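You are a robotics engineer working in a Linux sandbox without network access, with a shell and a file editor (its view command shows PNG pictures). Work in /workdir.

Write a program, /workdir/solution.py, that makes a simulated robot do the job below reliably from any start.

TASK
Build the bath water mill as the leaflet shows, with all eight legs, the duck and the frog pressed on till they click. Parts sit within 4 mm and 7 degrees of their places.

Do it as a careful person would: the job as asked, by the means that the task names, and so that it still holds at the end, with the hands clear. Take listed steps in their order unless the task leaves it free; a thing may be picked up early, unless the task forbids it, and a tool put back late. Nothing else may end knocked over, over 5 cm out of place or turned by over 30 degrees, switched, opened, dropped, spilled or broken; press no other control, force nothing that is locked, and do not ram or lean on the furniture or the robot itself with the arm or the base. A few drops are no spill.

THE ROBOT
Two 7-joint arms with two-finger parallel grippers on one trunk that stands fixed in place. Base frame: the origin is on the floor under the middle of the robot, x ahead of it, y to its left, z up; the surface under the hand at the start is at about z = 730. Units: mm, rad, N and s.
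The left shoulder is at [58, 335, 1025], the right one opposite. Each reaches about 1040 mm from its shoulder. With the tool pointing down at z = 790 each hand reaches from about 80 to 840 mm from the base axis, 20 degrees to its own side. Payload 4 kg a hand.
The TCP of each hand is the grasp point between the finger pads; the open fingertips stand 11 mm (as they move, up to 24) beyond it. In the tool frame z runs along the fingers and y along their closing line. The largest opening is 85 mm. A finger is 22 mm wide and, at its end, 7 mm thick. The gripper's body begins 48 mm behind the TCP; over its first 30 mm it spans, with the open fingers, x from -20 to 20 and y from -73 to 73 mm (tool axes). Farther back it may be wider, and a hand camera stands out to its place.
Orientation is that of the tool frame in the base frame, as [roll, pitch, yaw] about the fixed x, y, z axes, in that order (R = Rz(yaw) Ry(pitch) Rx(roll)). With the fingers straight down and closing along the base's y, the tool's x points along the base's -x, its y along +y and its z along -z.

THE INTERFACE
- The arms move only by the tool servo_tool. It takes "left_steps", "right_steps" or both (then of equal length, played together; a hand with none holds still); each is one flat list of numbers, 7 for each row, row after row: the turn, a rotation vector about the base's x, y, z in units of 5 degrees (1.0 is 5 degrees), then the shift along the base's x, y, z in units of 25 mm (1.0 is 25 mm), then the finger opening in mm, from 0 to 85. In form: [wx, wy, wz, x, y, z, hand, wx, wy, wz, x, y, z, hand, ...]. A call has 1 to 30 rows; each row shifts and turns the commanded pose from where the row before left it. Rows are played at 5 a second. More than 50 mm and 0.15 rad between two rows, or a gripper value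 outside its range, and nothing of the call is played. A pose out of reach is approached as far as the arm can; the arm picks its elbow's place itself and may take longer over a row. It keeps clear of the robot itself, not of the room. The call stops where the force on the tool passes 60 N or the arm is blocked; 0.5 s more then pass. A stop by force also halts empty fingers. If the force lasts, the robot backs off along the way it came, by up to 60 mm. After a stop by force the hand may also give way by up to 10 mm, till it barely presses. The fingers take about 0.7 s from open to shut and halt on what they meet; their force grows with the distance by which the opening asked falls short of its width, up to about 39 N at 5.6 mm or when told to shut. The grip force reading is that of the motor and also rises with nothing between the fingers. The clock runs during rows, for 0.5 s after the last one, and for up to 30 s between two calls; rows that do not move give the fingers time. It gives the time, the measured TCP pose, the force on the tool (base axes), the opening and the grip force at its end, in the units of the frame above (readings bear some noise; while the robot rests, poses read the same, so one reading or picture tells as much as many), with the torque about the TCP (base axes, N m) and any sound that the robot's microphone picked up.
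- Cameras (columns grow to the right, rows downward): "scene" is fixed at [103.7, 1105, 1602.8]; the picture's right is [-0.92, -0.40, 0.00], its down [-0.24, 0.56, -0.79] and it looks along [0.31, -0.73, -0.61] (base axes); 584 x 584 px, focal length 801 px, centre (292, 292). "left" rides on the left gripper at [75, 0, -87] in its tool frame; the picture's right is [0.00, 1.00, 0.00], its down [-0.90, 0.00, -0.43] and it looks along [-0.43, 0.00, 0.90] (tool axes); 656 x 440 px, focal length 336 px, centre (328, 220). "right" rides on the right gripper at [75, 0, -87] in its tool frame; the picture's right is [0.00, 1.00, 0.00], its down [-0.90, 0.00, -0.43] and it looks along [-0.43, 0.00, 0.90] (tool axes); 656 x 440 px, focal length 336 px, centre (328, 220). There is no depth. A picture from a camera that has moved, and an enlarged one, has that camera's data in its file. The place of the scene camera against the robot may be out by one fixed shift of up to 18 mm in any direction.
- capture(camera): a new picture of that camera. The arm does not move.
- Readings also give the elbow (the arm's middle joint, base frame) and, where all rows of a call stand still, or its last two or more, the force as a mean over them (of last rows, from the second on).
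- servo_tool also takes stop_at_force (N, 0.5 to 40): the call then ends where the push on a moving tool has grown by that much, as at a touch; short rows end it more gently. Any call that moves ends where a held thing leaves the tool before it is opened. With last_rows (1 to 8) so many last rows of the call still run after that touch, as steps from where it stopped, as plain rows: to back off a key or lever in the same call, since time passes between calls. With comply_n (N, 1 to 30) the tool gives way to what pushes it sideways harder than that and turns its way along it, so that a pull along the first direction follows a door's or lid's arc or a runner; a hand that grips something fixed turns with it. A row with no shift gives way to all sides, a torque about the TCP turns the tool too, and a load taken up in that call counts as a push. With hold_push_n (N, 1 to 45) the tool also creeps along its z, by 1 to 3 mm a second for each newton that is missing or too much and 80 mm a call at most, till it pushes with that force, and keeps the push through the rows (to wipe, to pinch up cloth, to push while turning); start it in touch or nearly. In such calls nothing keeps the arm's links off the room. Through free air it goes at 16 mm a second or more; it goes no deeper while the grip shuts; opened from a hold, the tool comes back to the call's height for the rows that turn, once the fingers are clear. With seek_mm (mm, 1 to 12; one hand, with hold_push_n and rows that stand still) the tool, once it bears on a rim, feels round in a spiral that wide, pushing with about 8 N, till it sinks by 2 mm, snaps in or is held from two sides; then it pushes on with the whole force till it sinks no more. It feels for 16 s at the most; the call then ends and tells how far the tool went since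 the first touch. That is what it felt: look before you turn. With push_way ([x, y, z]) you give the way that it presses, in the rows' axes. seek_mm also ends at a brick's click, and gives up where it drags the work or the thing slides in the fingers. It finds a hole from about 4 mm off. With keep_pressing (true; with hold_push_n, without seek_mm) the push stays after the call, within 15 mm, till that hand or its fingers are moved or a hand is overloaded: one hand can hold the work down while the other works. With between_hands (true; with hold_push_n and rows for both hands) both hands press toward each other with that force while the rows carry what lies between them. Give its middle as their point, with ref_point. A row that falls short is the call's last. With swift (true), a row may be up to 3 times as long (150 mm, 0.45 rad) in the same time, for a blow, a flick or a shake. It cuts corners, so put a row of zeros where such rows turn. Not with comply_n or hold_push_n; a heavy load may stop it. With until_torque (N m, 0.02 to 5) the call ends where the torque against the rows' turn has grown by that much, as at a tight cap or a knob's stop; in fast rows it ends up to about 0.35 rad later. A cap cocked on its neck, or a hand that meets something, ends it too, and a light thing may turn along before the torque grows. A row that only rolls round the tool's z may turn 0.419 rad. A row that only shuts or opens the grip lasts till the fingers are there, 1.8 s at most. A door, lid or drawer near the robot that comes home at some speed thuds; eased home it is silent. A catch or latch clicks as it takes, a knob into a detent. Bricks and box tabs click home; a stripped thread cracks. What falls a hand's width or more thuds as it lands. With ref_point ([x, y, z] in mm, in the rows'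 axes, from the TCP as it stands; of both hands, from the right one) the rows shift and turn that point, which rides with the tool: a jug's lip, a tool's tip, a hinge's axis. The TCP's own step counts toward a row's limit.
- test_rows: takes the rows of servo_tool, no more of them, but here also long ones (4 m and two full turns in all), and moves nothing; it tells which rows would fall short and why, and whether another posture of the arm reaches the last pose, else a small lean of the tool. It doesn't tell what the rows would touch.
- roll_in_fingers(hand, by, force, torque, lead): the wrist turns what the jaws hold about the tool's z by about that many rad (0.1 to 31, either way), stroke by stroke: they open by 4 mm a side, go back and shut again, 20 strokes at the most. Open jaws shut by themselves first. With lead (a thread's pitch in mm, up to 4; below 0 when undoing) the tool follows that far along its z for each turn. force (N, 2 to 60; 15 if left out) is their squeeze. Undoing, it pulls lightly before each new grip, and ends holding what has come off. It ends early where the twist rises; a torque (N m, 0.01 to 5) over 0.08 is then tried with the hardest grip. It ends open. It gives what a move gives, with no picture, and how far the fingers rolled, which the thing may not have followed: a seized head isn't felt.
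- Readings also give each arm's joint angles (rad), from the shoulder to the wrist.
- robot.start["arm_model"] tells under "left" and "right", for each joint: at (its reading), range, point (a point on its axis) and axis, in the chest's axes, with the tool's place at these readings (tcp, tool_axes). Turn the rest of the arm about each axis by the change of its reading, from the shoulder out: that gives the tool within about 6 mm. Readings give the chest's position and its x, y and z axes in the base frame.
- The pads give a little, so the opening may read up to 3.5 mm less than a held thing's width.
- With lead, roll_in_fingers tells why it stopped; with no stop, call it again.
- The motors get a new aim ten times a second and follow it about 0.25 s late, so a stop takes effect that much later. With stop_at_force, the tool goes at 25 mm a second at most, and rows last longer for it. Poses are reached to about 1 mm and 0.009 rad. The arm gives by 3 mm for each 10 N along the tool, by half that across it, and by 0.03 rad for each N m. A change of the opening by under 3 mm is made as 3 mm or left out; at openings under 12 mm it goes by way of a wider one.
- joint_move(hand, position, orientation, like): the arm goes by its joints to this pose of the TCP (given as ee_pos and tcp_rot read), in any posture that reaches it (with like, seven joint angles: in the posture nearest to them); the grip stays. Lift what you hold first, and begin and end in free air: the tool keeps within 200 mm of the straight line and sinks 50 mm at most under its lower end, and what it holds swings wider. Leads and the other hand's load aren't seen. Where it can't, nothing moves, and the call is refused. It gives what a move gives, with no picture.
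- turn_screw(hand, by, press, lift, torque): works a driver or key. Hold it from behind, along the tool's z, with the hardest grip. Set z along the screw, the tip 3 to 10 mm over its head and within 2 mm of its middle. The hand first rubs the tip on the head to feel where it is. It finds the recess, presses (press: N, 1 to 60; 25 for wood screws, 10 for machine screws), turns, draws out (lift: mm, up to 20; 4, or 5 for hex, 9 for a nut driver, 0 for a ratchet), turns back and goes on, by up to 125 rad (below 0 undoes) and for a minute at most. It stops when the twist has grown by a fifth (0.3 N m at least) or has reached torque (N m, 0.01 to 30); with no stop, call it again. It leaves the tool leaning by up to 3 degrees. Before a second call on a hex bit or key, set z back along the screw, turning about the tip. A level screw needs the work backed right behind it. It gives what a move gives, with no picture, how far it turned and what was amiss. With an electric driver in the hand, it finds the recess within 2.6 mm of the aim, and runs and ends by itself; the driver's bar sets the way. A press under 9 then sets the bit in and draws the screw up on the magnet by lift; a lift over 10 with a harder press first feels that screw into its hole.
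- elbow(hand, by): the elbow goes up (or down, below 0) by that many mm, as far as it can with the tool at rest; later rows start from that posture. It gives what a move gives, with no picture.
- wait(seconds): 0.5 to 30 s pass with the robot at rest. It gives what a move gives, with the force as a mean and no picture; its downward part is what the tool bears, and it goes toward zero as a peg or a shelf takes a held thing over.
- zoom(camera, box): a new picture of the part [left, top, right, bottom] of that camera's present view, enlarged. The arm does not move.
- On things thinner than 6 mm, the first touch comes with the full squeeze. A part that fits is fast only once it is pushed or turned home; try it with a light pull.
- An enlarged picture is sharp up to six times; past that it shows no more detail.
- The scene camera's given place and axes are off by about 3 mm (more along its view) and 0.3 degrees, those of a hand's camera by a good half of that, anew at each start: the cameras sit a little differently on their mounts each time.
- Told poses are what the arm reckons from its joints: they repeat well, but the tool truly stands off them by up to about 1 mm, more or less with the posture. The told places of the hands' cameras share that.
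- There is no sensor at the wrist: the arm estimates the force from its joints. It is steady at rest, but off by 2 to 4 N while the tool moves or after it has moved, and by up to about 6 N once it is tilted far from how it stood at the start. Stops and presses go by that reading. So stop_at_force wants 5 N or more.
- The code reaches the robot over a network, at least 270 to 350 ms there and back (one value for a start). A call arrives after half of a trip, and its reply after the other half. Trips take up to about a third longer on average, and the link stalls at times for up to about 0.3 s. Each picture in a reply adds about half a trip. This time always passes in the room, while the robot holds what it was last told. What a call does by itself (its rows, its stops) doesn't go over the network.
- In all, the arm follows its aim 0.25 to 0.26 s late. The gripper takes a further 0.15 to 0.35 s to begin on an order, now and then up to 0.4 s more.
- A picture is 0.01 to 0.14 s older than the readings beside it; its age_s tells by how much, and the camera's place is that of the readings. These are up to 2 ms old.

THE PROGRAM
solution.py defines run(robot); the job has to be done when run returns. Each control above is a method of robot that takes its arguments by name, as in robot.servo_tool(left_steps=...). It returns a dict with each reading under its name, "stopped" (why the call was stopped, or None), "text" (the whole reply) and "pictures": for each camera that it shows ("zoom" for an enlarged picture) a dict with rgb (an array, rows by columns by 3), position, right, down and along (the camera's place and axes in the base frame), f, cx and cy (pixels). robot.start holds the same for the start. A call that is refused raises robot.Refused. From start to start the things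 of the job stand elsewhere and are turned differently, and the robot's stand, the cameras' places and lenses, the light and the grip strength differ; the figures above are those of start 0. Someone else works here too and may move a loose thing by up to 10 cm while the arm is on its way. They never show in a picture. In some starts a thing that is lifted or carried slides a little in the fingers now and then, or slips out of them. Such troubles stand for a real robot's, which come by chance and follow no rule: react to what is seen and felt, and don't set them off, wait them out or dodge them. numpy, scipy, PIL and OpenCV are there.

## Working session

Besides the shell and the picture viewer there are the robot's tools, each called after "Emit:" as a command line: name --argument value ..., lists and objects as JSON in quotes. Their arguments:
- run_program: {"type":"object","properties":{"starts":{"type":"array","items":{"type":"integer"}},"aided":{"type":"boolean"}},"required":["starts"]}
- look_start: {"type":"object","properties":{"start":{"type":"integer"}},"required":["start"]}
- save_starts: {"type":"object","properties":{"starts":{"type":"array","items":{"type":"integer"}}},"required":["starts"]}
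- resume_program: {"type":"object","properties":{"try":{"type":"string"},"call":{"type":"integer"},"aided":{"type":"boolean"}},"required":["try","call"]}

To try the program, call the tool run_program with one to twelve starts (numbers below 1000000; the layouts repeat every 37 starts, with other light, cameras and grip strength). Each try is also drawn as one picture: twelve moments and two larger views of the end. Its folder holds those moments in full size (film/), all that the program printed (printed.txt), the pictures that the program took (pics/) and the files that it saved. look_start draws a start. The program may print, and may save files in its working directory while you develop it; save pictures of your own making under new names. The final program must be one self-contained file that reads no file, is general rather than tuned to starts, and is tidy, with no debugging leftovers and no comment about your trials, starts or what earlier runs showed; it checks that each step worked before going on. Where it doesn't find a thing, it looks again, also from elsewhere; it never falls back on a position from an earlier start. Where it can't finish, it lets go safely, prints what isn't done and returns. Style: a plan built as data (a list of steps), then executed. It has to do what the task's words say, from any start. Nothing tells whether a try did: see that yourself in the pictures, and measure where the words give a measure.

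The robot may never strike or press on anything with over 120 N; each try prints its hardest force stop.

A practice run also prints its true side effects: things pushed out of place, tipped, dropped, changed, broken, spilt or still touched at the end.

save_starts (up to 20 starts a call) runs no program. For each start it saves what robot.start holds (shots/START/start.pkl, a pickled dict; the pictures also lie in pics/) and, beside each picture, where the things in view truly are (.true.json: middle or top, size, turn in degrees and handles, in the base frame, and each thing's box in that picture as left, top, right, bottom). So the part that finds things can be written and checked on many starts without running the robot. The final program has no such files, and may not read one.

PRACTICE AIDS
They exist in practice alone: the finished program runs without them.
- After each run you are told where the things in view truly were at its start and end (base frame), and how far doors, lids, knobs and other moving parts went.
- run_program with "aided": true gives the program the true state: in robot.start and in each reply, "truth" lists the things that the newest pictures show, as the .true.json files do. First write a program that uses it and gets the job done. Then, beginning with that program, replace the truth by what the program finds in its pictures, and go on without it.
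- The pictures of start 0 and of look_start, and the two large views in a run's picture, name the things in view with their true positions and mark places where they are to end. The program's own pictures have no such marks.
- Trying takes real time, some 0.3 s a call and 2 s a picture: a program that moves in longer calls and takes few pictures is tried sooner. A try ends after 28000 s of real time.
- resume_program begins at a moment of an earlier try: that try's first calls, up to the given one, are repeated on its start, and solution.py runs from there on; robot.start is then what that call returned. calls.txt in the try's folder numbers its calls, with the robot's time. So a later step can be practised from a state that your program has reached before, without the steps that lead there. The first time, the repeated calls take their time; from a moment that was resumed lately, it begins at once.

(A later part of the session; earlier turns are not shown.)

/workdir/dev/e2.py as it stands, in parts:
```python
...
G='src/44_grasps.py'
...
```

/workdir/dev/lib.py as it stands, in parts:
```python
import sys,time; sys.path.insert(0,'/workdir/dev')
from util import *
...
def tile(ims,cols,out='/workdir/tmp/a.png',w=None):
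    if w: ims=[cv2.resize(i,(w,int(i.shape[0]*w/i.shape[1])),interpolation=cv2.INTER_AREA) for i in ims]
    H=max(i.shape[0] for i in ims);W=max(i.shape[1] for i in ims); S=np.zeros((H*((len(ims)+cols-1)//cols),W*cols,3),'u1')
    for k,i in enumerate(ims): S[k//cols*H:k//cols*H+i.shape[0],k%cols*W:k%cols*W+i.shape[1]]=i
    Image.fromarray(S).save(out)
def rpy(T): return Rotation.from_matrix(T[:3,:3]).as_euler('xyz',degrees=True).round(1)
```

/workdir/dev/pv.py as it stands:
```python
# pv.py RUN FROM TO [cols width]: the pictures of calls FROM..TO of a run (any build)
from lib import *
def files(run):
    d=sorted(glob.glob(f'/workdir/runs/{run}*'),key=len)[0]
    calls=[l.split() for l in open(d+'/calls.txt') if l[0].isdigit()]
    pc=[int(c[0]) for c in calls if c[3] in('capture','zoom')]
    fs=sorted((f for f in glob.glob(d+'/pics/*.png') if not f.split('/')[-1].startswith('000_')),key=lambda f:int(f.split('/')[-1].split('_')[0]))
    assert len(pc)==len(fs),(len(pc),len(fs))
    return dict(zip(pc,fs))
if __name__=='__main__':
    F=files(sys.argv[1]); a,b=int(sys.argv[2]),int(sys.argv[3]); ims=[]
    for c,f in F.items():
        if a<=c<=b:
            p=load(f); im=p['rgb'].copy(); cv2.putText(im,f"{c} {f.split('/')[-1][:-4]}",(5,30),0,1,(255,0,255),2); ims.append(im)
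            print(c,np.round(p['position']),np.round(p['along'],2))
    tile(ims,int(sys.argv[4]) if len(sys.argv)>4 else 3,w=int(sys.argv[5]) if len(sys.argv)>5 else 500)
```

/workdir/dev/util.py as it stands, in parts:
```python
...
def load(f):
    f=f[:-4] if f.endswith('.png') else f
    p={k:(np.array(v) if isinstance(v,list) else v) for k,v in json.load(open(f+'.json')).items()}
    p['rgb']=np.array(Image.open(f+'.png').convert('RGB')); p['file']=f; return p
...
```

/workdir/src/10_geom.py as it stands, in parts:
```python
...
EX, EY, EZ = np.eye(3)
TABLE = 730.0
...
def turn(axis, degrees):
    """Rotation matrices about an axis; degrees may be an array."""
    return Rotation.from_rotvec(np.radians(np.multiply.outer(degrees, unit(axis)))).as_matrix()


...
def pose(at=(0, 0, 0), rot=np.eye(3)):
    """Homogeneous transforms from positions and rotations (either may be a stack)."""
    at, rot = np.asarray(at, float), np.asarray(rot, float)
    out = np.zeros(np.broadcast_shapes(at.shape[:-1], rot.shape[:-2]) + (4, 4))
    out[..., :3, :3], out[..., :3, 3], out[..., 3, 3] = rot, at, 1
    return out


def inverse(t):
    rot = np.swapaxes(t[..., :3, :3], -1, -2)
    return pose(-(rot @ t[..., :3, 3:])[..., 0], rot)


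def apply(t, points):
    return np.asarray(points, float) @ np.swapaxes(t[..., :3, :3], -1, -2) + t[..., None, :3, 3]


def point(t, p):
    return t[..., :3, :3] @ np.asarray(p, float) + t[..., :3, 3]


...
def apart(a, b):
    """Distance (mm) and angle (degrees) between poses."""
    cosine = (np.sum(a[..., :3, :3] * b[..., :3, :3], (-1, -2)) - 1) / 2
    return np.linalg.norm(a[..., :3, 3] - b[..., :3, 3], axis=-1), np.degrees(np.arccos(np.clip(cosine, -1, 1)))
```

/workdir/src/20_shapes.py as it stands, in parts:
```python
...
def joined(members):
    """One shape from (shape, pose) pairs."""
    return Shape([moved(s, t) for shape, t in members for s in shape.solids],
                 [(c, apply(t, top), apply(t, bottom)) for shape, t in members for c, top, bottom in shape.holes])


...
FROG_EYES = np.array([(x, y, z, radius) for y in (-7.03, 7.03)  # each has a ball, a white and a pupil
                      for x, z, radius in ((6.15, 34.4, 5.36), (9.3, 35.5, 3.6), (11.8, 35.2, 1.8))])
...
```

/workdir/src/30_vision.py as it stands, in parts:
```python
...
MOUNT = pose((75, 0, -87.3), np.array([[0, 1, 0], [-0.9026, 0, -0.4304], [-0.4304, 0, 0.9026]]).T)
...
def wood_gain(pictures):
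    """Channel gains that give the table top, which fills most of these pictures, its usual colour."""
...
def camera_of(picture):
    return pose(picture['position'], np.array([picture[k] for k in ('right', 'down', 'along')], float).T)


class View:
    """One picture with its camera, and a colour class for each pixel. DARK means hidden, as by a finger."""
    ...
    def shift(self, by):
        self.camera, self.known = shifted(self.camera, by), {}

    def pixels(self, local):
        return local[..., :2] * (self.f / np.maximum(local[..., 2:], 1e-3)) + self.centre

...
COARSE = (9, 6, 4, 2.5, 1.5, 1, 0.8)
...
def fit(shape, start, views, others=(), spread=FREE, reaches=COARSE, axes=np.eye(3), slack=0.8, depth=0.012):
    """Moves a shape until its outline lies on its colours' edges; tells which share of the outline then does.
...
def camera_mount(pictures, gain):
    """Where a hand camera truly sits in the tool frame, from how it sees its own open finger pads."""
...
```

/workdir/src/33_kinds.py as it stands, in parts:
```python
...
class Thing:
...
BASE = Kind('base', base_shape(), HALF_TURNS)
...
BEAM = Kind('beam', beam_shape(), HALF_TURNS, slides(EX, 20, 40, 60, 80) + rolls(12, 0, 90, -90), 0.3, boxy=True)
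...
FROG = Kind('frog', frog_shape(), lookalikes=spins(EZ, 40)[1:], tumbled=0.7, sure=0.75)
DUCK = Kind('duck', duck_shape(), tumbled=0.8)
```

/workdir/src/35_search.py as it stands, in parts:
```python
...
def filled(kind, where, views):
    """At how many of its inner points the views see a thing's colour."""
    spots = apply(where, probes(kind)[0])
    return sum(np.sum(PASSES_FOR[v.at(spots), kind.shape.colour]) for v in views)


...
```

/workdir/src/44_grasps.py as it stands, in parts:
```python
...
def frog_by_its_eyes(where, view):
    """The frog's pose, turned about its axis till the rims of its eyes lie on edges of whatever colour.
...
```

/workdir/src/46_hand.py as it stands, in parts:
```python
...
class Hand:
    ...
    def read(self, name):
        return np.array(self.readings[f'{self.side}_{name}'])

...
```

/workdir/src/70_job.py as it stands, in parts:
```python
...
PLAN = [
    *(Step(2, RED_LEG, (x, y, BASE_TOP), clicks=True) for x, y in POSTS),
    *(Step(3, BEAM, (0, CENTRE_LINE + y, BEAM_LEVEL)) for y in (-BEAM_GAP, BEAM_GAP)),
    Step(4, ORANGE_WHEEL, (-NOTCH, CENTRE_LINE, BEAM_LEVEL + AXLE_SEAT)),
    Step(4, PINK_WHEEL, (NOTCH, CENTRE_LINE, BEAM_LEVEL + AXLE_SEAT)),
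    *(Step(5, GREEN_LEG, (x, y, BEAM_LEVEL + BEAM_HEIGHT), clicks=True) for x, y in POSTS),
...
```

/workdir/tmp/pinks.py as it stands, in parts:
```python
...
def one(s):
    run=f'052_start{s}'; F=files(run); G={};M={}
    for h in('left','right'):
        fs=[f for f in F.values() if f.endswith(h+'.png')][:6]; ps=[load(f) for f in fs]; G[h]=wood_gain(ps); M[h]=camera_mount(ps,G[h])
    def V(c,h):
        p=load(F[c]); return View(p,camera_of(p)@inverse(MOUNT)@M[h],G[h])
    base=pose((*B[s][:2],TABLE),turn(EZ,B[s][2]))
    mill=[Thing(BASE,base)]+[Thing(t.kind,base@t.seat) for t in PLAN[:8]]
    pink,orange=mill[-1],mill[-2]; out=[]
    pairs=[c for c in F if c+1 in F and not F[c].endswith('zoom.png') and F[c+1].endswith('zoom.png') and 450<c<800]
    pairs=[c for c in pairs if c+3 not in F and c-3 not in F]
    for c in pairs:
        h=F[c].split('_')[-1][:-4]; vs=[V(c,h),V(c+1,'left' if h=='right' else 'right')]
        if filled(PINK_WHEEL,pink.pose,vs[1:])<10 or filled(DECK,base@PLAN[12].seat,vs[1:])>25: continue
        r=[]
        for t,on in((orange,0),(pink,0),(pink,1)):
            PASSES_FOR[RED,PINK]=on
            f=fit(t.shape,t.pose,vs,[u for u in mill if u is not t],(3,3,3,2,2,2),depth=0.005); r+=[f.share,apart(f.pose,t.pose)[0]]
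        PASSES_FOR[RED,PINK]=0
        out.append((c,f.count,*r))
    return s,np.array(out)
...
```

View /workdir/tmp/a.png

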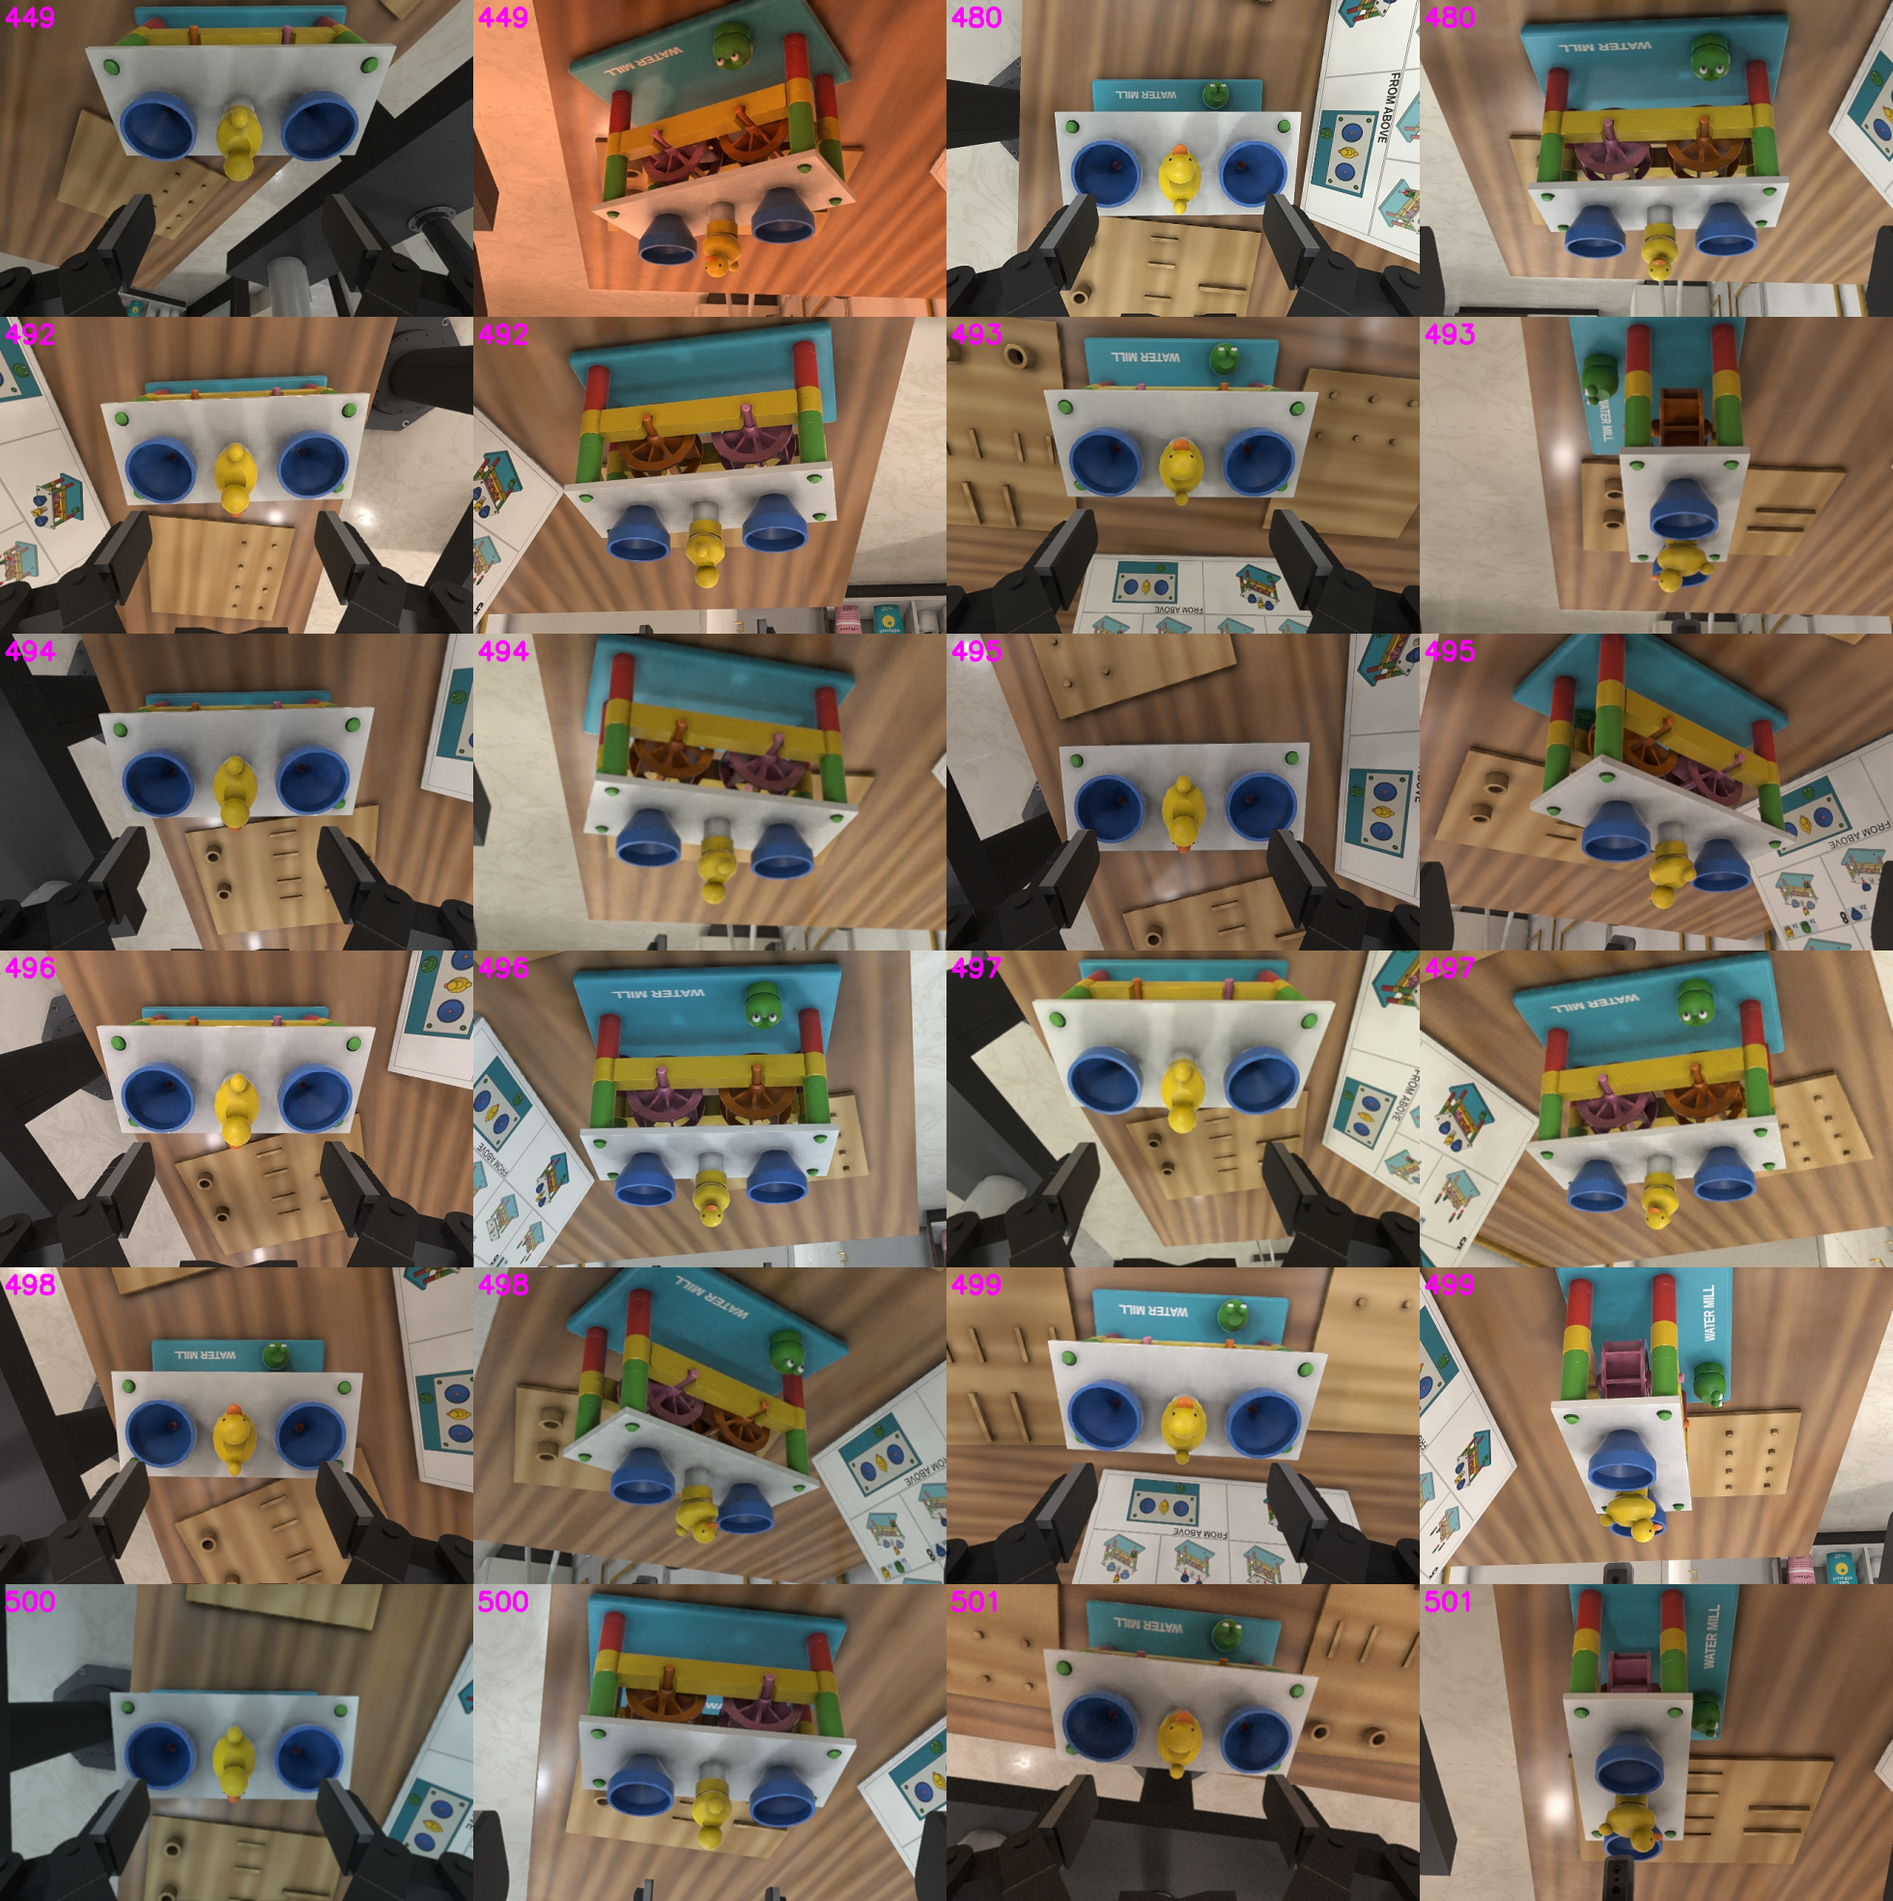

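```bash
cd /workdir/dev; cat > ../tmp/figs.py <<'E'
import sys;sys.path.insert(0,'/workdir/dev')
from lib import *
from pv import files
B={449:(450,-32,-146),480:(570,53,-172),492:(622,95,-174),493:(513,-67,-85),494:(452,-97,-9),495:(545,90,-16),496:(579,4,-13),497:(545,-30,-11),498:(483,36,165),499:(565,30,-90),500:(548,111,7.5),501:(438,34,95)}
ims=[]
for s in B:
    F=files(f'053_start{s}'); G={};M={}
    for h in('left','right'):
        fs=[f for f in F.values() if f.endswith(h+'.png')][:6]; ps=[load(f) for f in fs]; G[h]=wood_gain(ps); M[h]=camera_mount(ps,G[h])
    def V(c,h):
        p=load(F[c]); return View(p,camera_of(p)@inverse(MOUNT)@M[h],G[h])
    base=pose((*B[s][:2],TABLE),turn(EZ,B[s][2]))
    mill=[Thing(BASE,base)]+[Thing(t.kind,base@t.seat) for t in PLAN]
    frog,duck=mill[-2],mill[-1]
    pairs=[c for c in F if c+1 in F and not F[c].endswith('zoom.png') and F[c+1].endswith('zoom.png')]
    def views(c):
        h=F[c].split('_')[-1][:-4]; return [V(c,h),V(c+1,'left' if h=='right' else 'right')]
    vs=views(pairs[-1]); f=fit(duck.shape,duck.pose,vs,mill[:-1],(10,10,10,4,4,4)); d=apart(f.pose,duck.pose)
    # the check after the frog: the last pair whose hand camera is close over the frog with no duck on the deck
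    cs=[c for c in pairs[-10:] if np.linalg.norm(np.array(json.load(open(F[c][:-4]+'.json'))['position'])-frog.middle)<260 and filled(FROG,frog.pose,views(c)[:1])>20 and filled(DUCK,duck.pose,views(c)[1:])<8]
    c=cs[-1]; vs=views(c); g=fit(frog.shape,frog.pose,vs,mill[:-2],(5,5,10,4,4,4)); e=frog_by_its_eyes(g.pose,vs[0])
    print(s,'duck %.1f mm %.1f deg share %.2f'%(*d,f.share),'| frog call',c,'%.1f mm %.1f deg share %.2f, by eyes %.1f deg'%(*apart(g.pose,frog.pose),g.share,apart(e,frog.pose)[1]))
    v=vs[0]; u=v.pixels(point(inverse(v.camera),frog.middle)); k=4
    im=cv2.resize(cv2.getRectSubPix(np.clip(v.rgb*1.3,0,255).astype('u1'),(110,110),tuple(map(float,u))),None,fx=k,fy=k,interpolation=cv2.INTER_CUBIC)
    for p in v.pixels(apply(inverse(v.camera)@frog.pose,FROG_EYES[:,:3])): cv2.drawMarker(im,tuple(((p-u+54.5+.5)*k).astype(int).tolist()),(255,0,255),0,10,2)
    cv2.putText(im,str(s),(5,30),0,1,(255,0,255),2); ims.append(im)
tile(ims,4)
E
python3 ../tmp/figs.py
```

```text
449 duck 2.0 mm 1.6 deg share 0.82 | frog call 890 2.1 mm 4.1 deg share 0.71, by eyes 4.4 deg
480 duck 2.0 mm 1.3 deg share 0.80 | frog call 957 1.4 mm 3.5 deg share 0.72, by eyes 2.8 deg
492 duck 2.7 mm 2.8 deg share 0.89 | frog call 877 2.0 mm 4.3 deg share 0.72, by eyes 4.3 deg
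493 duck 0.8 mm 0.8 deg share 0.79 | frog call 1071 1.7 mm 4.0 deg share 0.70, by eyes 3.2 deg
494 duck 1.4 mm 2.6 deg share 0.82 | frog call 968 2.8 mm 2.7 deg share 0.78, by eyes 2.4 deg
495 duck 3.2 mm 0.4 deg share 0.86 | frog call 1010 1.2 mm 2.7 deg share 0.78, by eyes 2.9 degTraceback (most recent call last):
  File "/workdir/dev/../tmp/figs.py", line 21, in <module>
    c=cs[-1]; vs=views(c); g=fit(frog.shape,frog.pose,vs,mill[:-2],(5,5,10,4,4,4)); e=frog_by_its_eyes(g.pose,vs[0])
      ~~^^^^
IndexError: list index out of range
```

View /workdir/tmp/a.png

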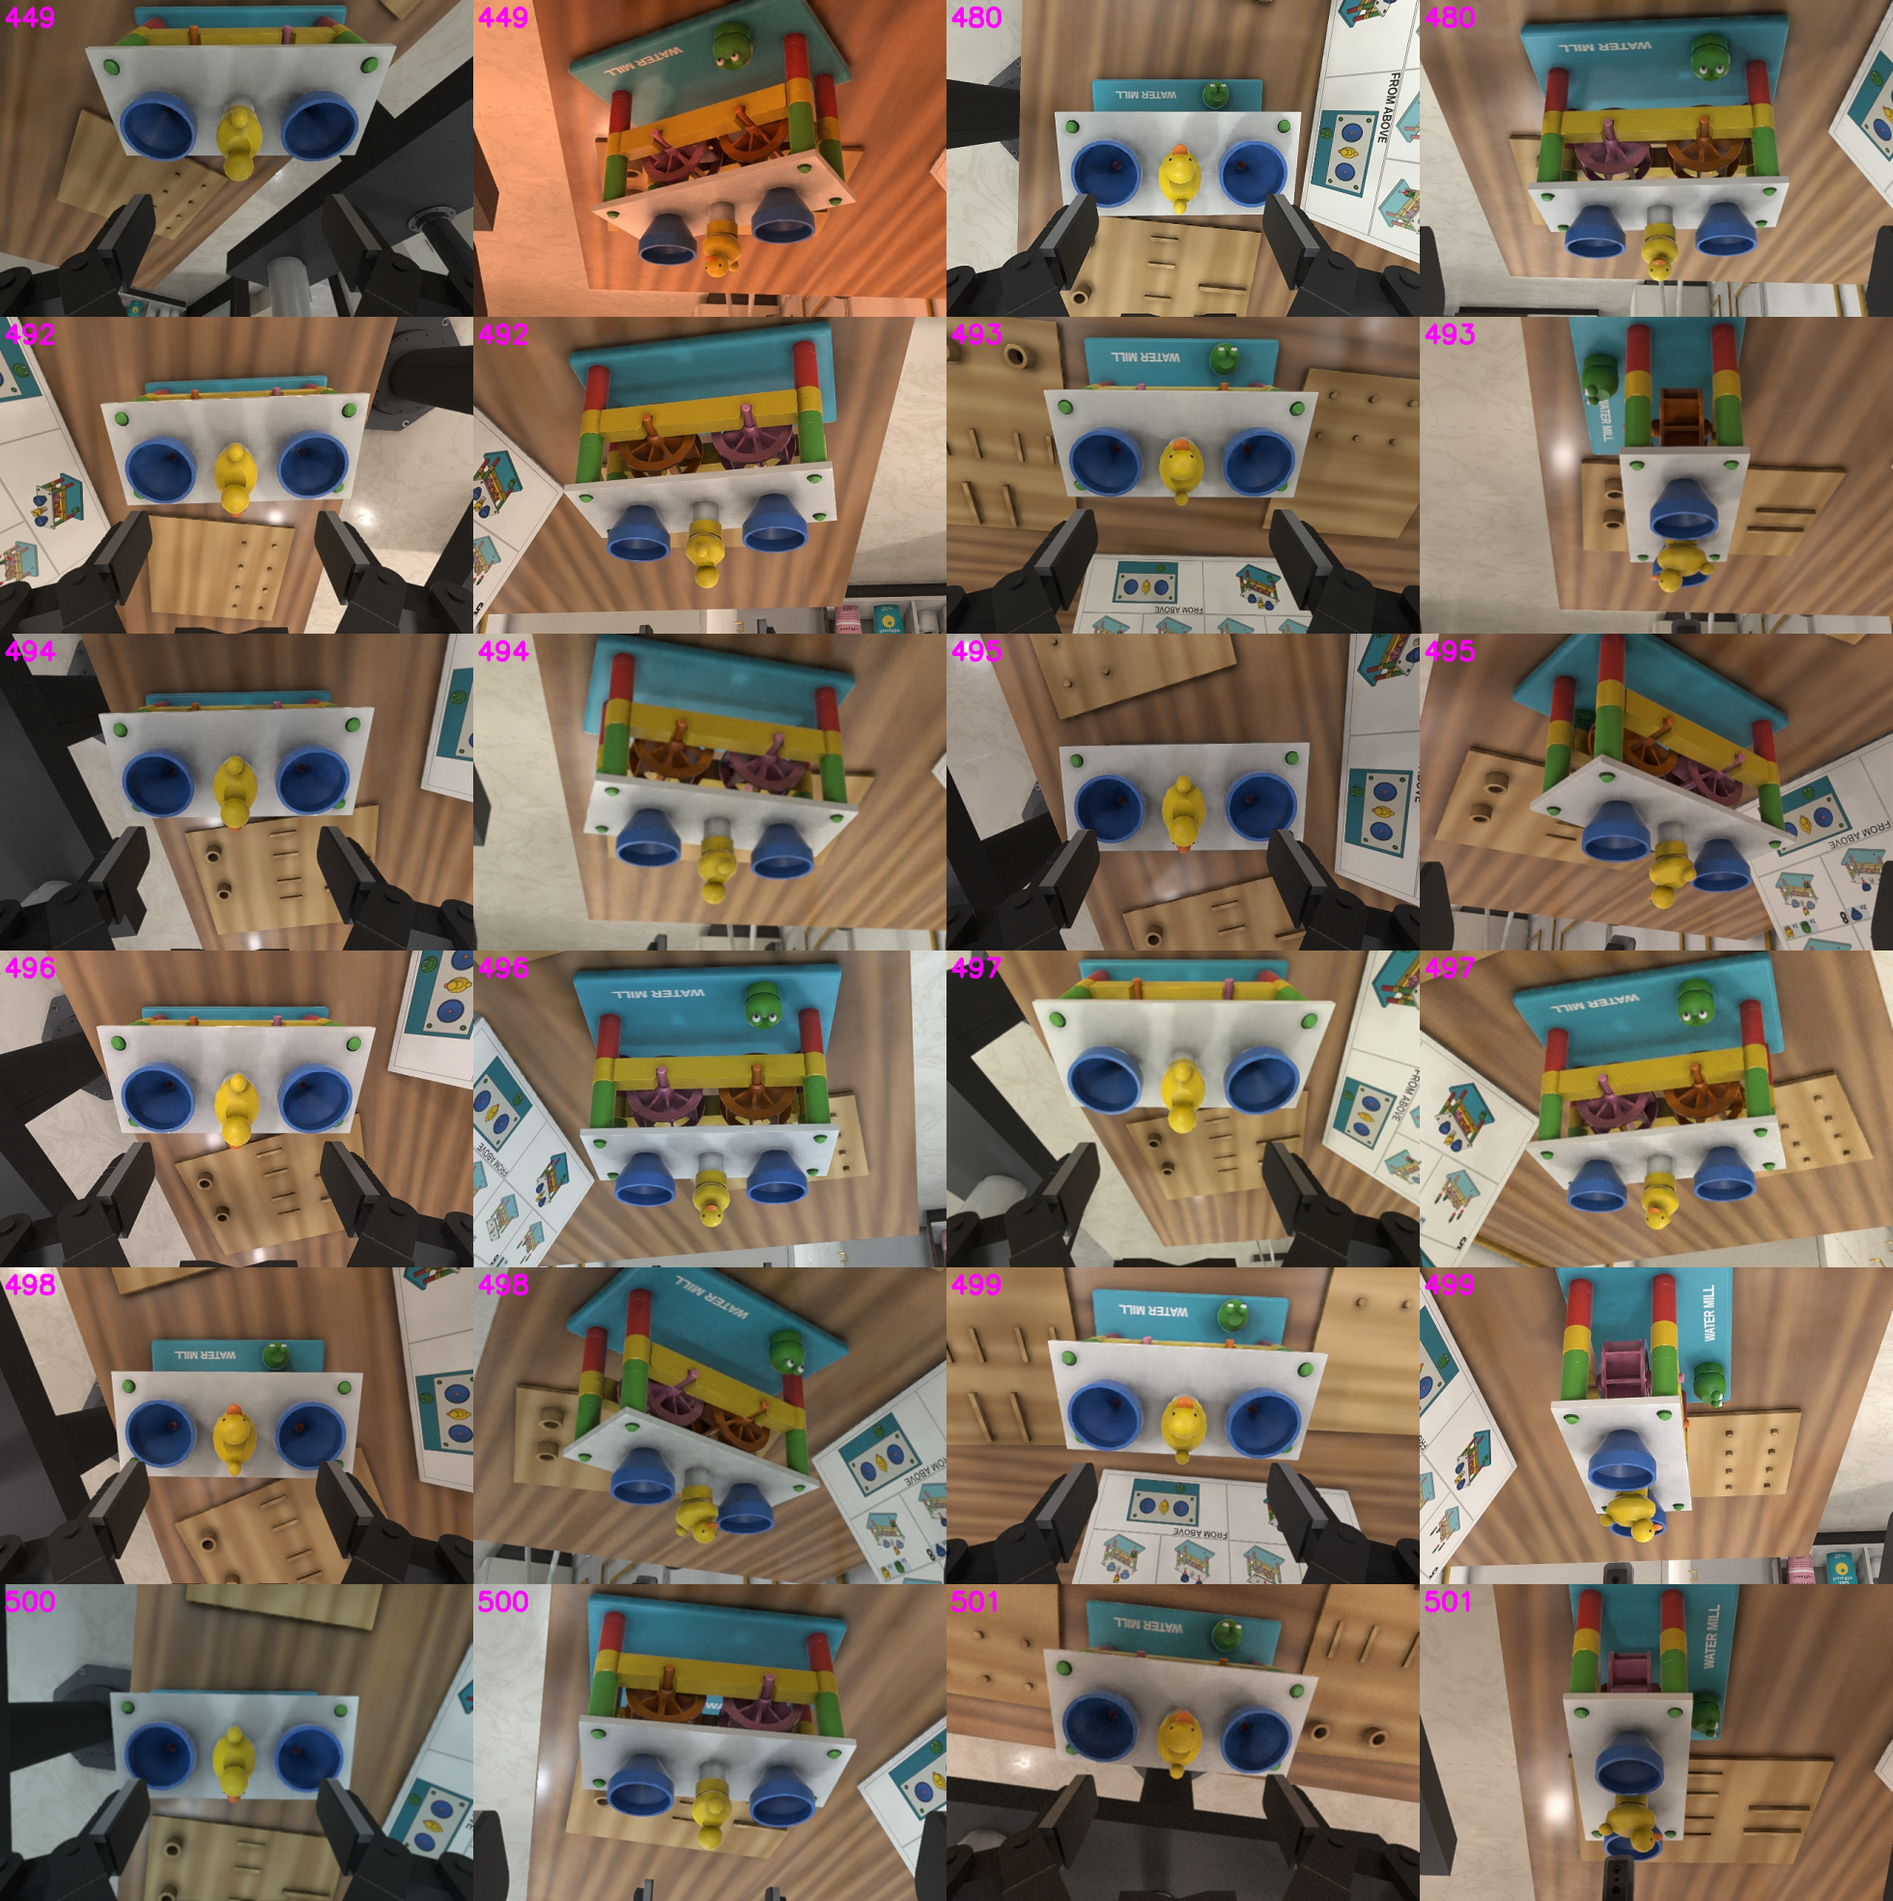

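```bash
cd /workdir/dev; python3 - <<'E'
s=open('../tmp/figs.py').read()
a=s.index("    cs=[c for c in pairs[-10:]"); b=s.index("    c=cs[-1]")
s=s[:a]+"    cs=[c for c in pairs[-10:] if np.linalg.norm(np.array(json.load(open(F[c][:-4]+'.json'))['position'])-frog.middle)<230 and c+2 not in F]\n"+s[b:]
open('../tmp/figs.py','w').write(s)
E
python3 ../tmp/figs.py
```

```text
449 duck 2.0 mm 1.6 deg share 0.82 | frog call 890 2.1 mm 4.1 deg share 0.71, by eyes 4.4 deg
480 duck 2.0 mm 1.3 deg share 0.80 | frog call 957 1.4 mm 3.5 deg share 0.72, by eyes 2.8 deg
492 duck 2.7 mm 2.8 deg share 0.89 | frog call 877 2.0 mm 4.3 deg share 0.72, by eyes 4.3 deg
493 duck 0.8 mm 0.8 deg share 0.79 | frog call 1071 1.7 mm 4.0 deg share 0.70, by eyes 3.2 deg
494 duck 1.4 mm 2.6 deg share 0.82 | frog call 968 2.8 mm 2.7 deg share 0.78, by eyes 2.4 deg
495 duck 3.2 mm 0.4 deg share 0.86 | frog call 1010 1.2 mm 2.7 deg share 0.78, by eyes 2.9 deg
496 duck 1.0 mm 2.1 deg share 0.89 | frog call 1072 1.7 mm 1.2 deg share 0.83, by eyes 1.2 deg
497 duck 2.9 mm 0.5 deg share 0.78 | frog call 1003 2.1 mm 3.9 deg share 0.72, by eyes 4.7 deg
498 duck 2.2 mm 0.8 deg share 0.85 | frog call 945 3.8 mm 6.9 deg share 0.54, by eyes 7.2 deg
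499 duck 3.2 mm 0.4 deg share 0.77 | frog call 974 2.5 mm 3.7 deg share 0.74, by eyes 3.5 deg
500 duck 3.5 mm 1.4 deg share 0.86 | frog call 885 4.0 mm 1.1 deg share 0.79, by eyes 0.9 deg
501 duck 1.4 mm 1.2 deg share 0.79 | frog call 1067 1.7 mm 2.7 deg share 0.54, by eyes 4.3 deg
```

View /workdir/tmp/a.png

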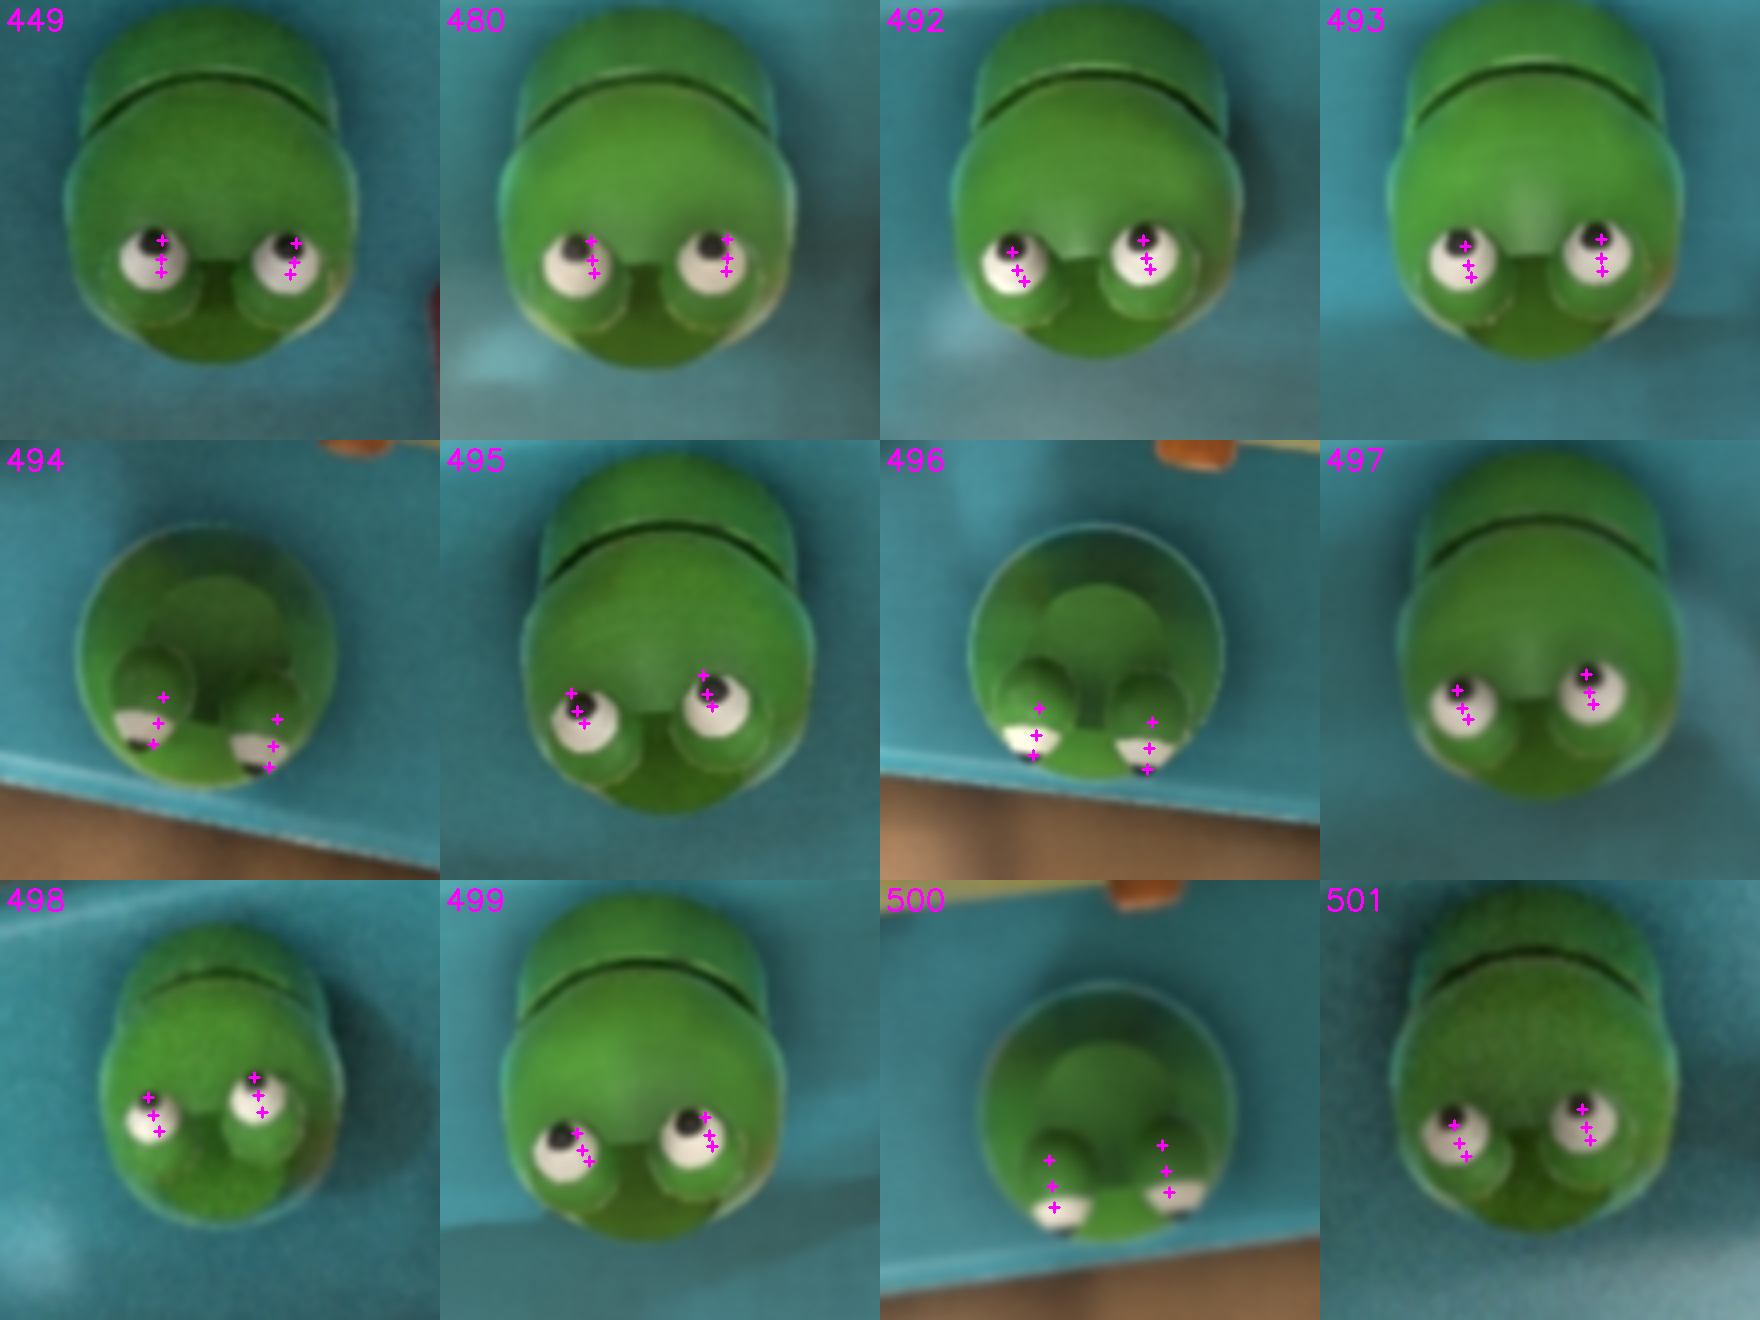

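```bash
cd /workdir/dev; python3 - <<'E'
s=open('../tmp/figs.py').read()
s=s.replace("return [V(c,h),V(c+1,'left' if h=='right' else 'right')]","""vs=[V(c,h),V(c+1,'left' if h=='right' else 'right')]
        rigid=[mill[0]]+[t for t,p in zip(mill[1:-2],PLAN) if p.clicks or p.kind is BEAM]
        shape=joined([(t.shape,inverse(base)@t.pose) for t in rigid])
        r=fit(shape,base,vs,[t for t in mill[:-1] if t not in rigid],(.01,.01,.5,.01,.01,.01),COARSE[1:],slack=3)
        for v,d in zip(vs,r.drifts): v.shift(-d)
        return vs""")
s=s.replace("mill[:-1],(10,10,10,4,4,4))","mill[:-1],(10,10,10,4,4,4),depth=0.004)").replace("(5,5,10,4,4,4))","(5,5,10,4,4,4),depth=0.004)")
s=s.replace("    v=vs[0]; u=","    print('    frog heading %.1f'%rpy(inverse(frog.pose)@e)[2])\n    v=vs[0]; u=")
open('../tmp/figs2.py','w').write(s)
E
python3 ../tmp/figs2.py; cat > ../tmp/v492.py <<'E'
import sys;sys.path.insert(0,'/workdir/dev')
from lib import *
from pv import files
F=files('053_start492'); ims=[]
for c,f in F.items():
    if c>880 and f.endswith('zoom.png'):
        p=load(f)
        if p['f']<950 or 1:
            im=p['rgb'].copy(); cv2.putText(im,str(c),(5,36),0,1.2,(255,0,255),3); ims.append(im); print(c,np.round(p['position']),np.round(p['along'],2))
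tile(ims[:20],5,w=384)
E
python3 ../tmp/v492.py
```

```text
449 duck 1.5 mm 1.5 deg share 0.80 | frog call 890 2.0 mm 4.6 deg share 0.66, by eyes 4.9 deg
    frog heading -1.7
480 duck 1.3 mm 0.8 deg share 0.78 | frog call 957 1.2 mm 3.4 deg share 0.71, by eyes 3.5 deg
    frog heading 1.5
492 duck 1.7 mm 2.6 deg share 0.90 | frog call 877 2.1 mm 4.2 deg share 0.71, by eyes 4.4 deg
    frog heading -2.1
493 duck 1.5 mm 0.7 deg share 0.79 | frog call 1071 1.1 mm 3.7 deg share 0.72, by eyes 2.7 deg
    frog heading 0.4
494 duck 1.2 mm 1.4 deg share 0.83 | frog call 968 2.6 mm 1.8 deg share 0.79, by eyes 2.0 deg
    frog heading -2.0
495 duck 2.4 mm 0.4 deg share 0.84 | frog call 1010 1.8 mm 3.9 deg share 0.75, by eyes 3.9 deg
    frog heading -0.6
496 duck 1.5 mm 2.0 deg share 0.88 | frog call 1072 3.0 mm 1.0 deg share 0.84, by eyes 1.1 deg
    frog heading 0.5
497 duck 1.8 mm 0.8 deg share 0.81 | frog call 1003 3.1 mm 3.1 deg share 0.72, by eyes 3.6 deg
    frog heading -2.1
498 duck 1.5 mm 0.9 deg share 0.85 | frog call 945 4.8 mm 6.9 deg share 0.52, by eyes 7.4 deg
    frog heading 2.9
499 duck 1.4 mm 0.6 deg share 0.78 | frog call 974 1.9 mm 4.3 deg share 0.72, by eyes 4.1 deg
    frog heading -0.6
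500 duck 1.1 mm 1.2 deg share 0.78 | frog call 885 3.5 mm 1.1 deg share 0.79, by eyes 0.9 deg
    frog heading -0.1
501 duck 1.2 mm 1.4 deg share 0.79 | frog call 1067 1.5 mm 2.6 deg share 0.54, by eyes 4.2 deg
    frog heading -3.5
885 [ 624. -432.  928.] [-0.31  0.53 -0.79]
888 [ 624. -197.  928.] [-0.31 -0.53 -0.79]
892 [ 588. -427.  840.] [-0.27  0.82 -0.5 ]
1032 [ 612. -156.  921.] [ 0.    0.62 -0.79]
1038 [477. -20. 921.] [ 0.62 -0.   -0.79]
1065 [ 674. -165.  920.] [ 0.    0.61 -0.79]
1071 [540. -30. 920.] [ 0.61  0.01 -0.79]
1140 [ 734. -132.  922.] [-0.31  0.53 -0.79]
1144 [568. -14. 945.] [ 0.44  0.   -0.9 ]
1161 [ 700. -126.  945.] [ 0.    0.44 -0.9 ]
1165 [565. -31. 922.] [ 0.62  0.   -0.79]
1238 [641.  46. 956.] [ 0.22 -0.38 -0.9 ]
1242 [ 570. -106.  932.] [ 0.53  0.31 -0.79]
1312 [ 742. -116.  946.] [-0.22  0.38 -0.9 ]
1319 [609.  17. 946.] [ 0.38 -0.22 -0.9 ]
1336 [ 779. -122.  945.] [-0.22  0.38 -0.9 ]
1340 [648.  11. 946.] [ 0.38 -0.22 -0.9 ]
1344 [740. -38. 973.] [ 0.05  0.15 -0.99]
1382 [572. 408. 936.] [ 0.3  -0.53 -0.79]
1386 [640. 194. 960.] [-0.    0.44 -0.9 ]
1391 [ 572. -459. 1137.] [ 0.08  0.86 -0.5 ]
1398 [641. 217. 907.] [-0.01  0.42 -0.91]
1412 [ 572. -459. 1137.] [ 0.08  0.86 -0.5 ]
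1415 [ 572. -459. 1137.] [ 0.08  0.86 -0.5 ]
1427 [ 572. -459. 1137.] [ 0.08  0.86 -0.5 ]
```

View /workdir/tmp/a.png

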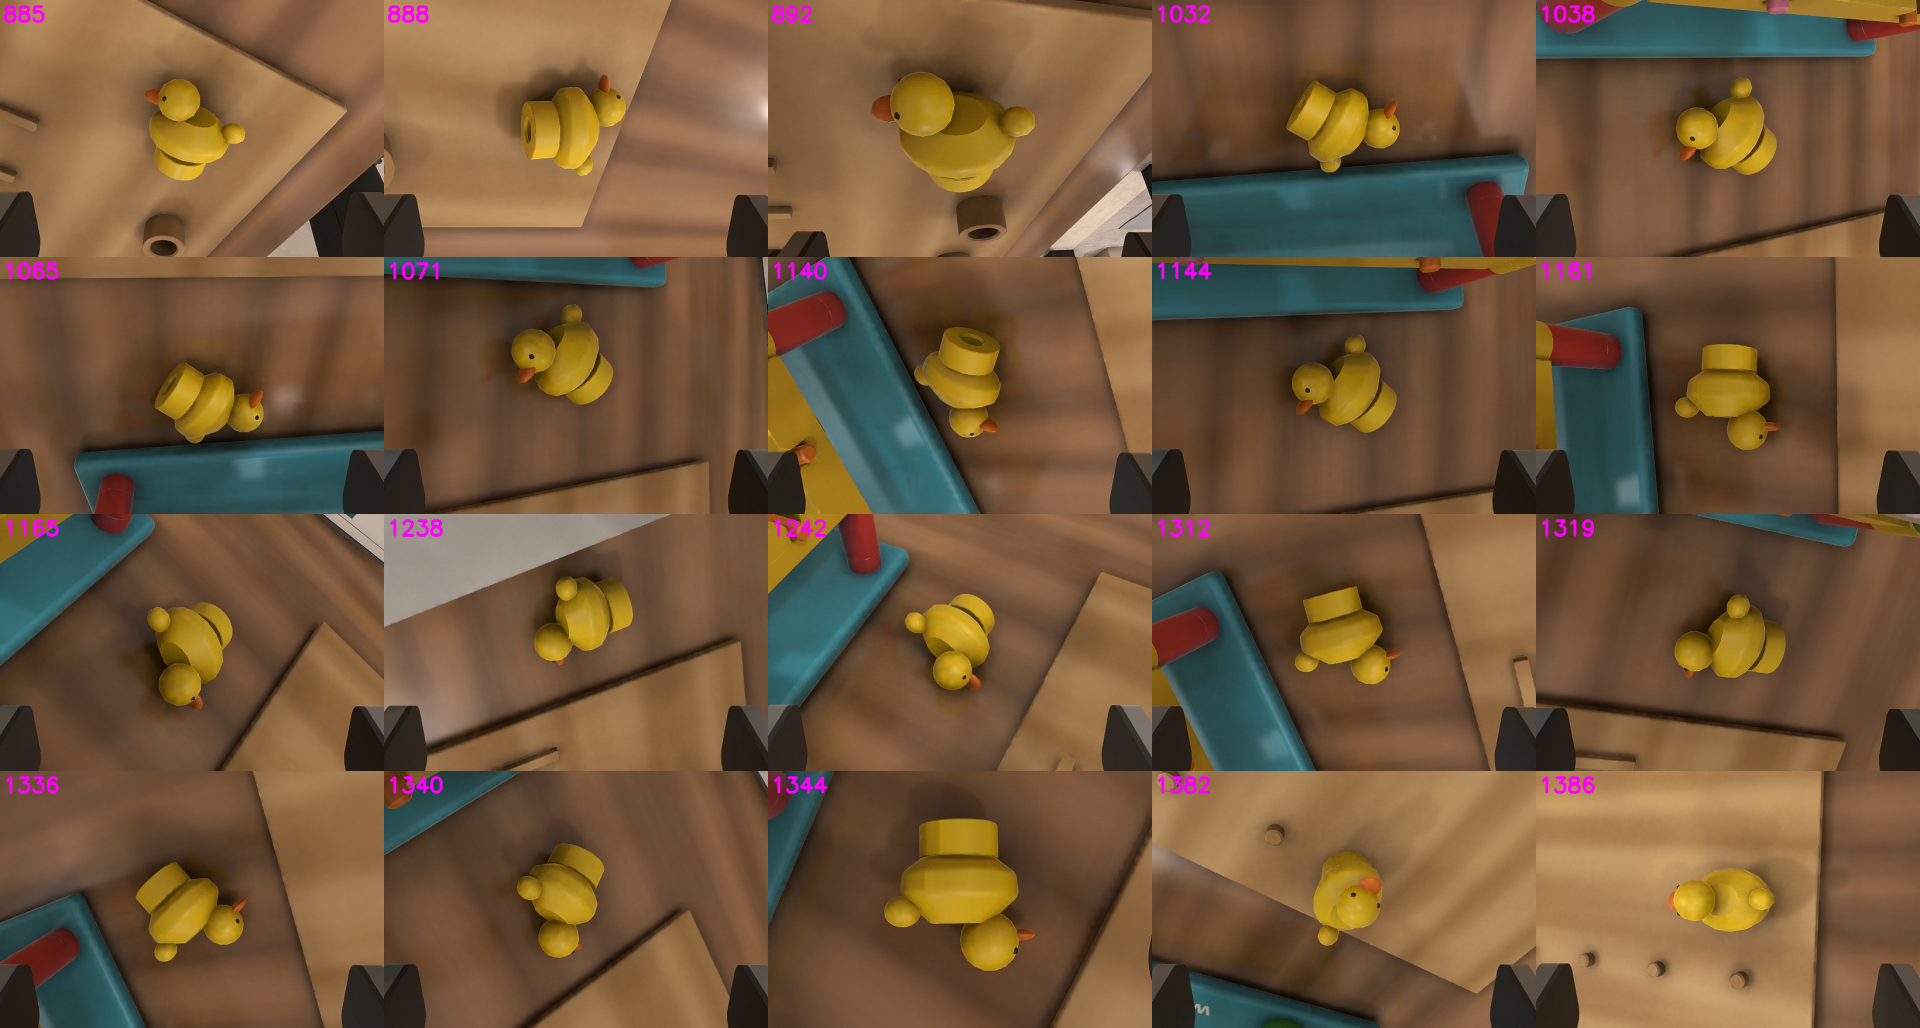

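```bash
cd /workdir; cmp solution.py old/solution_053.py && cat > solution.py <<'E'
def run(robot):
    for side in ('left', 'right'):
        for t in robot.capture(camera=side).get('truth', []):
            if 'frog' in str(t) or 'mill base' in str(t):
                print(side, t)
E
sed -n 943,947p runs/053_start498/calls.txt
```

```text
943 1743.8 s servo_tool
944 1745.0 s servo_tool
945 1745.4 s capture
946 1745.9 s zoom
947 1749.9 s servo_tool
```

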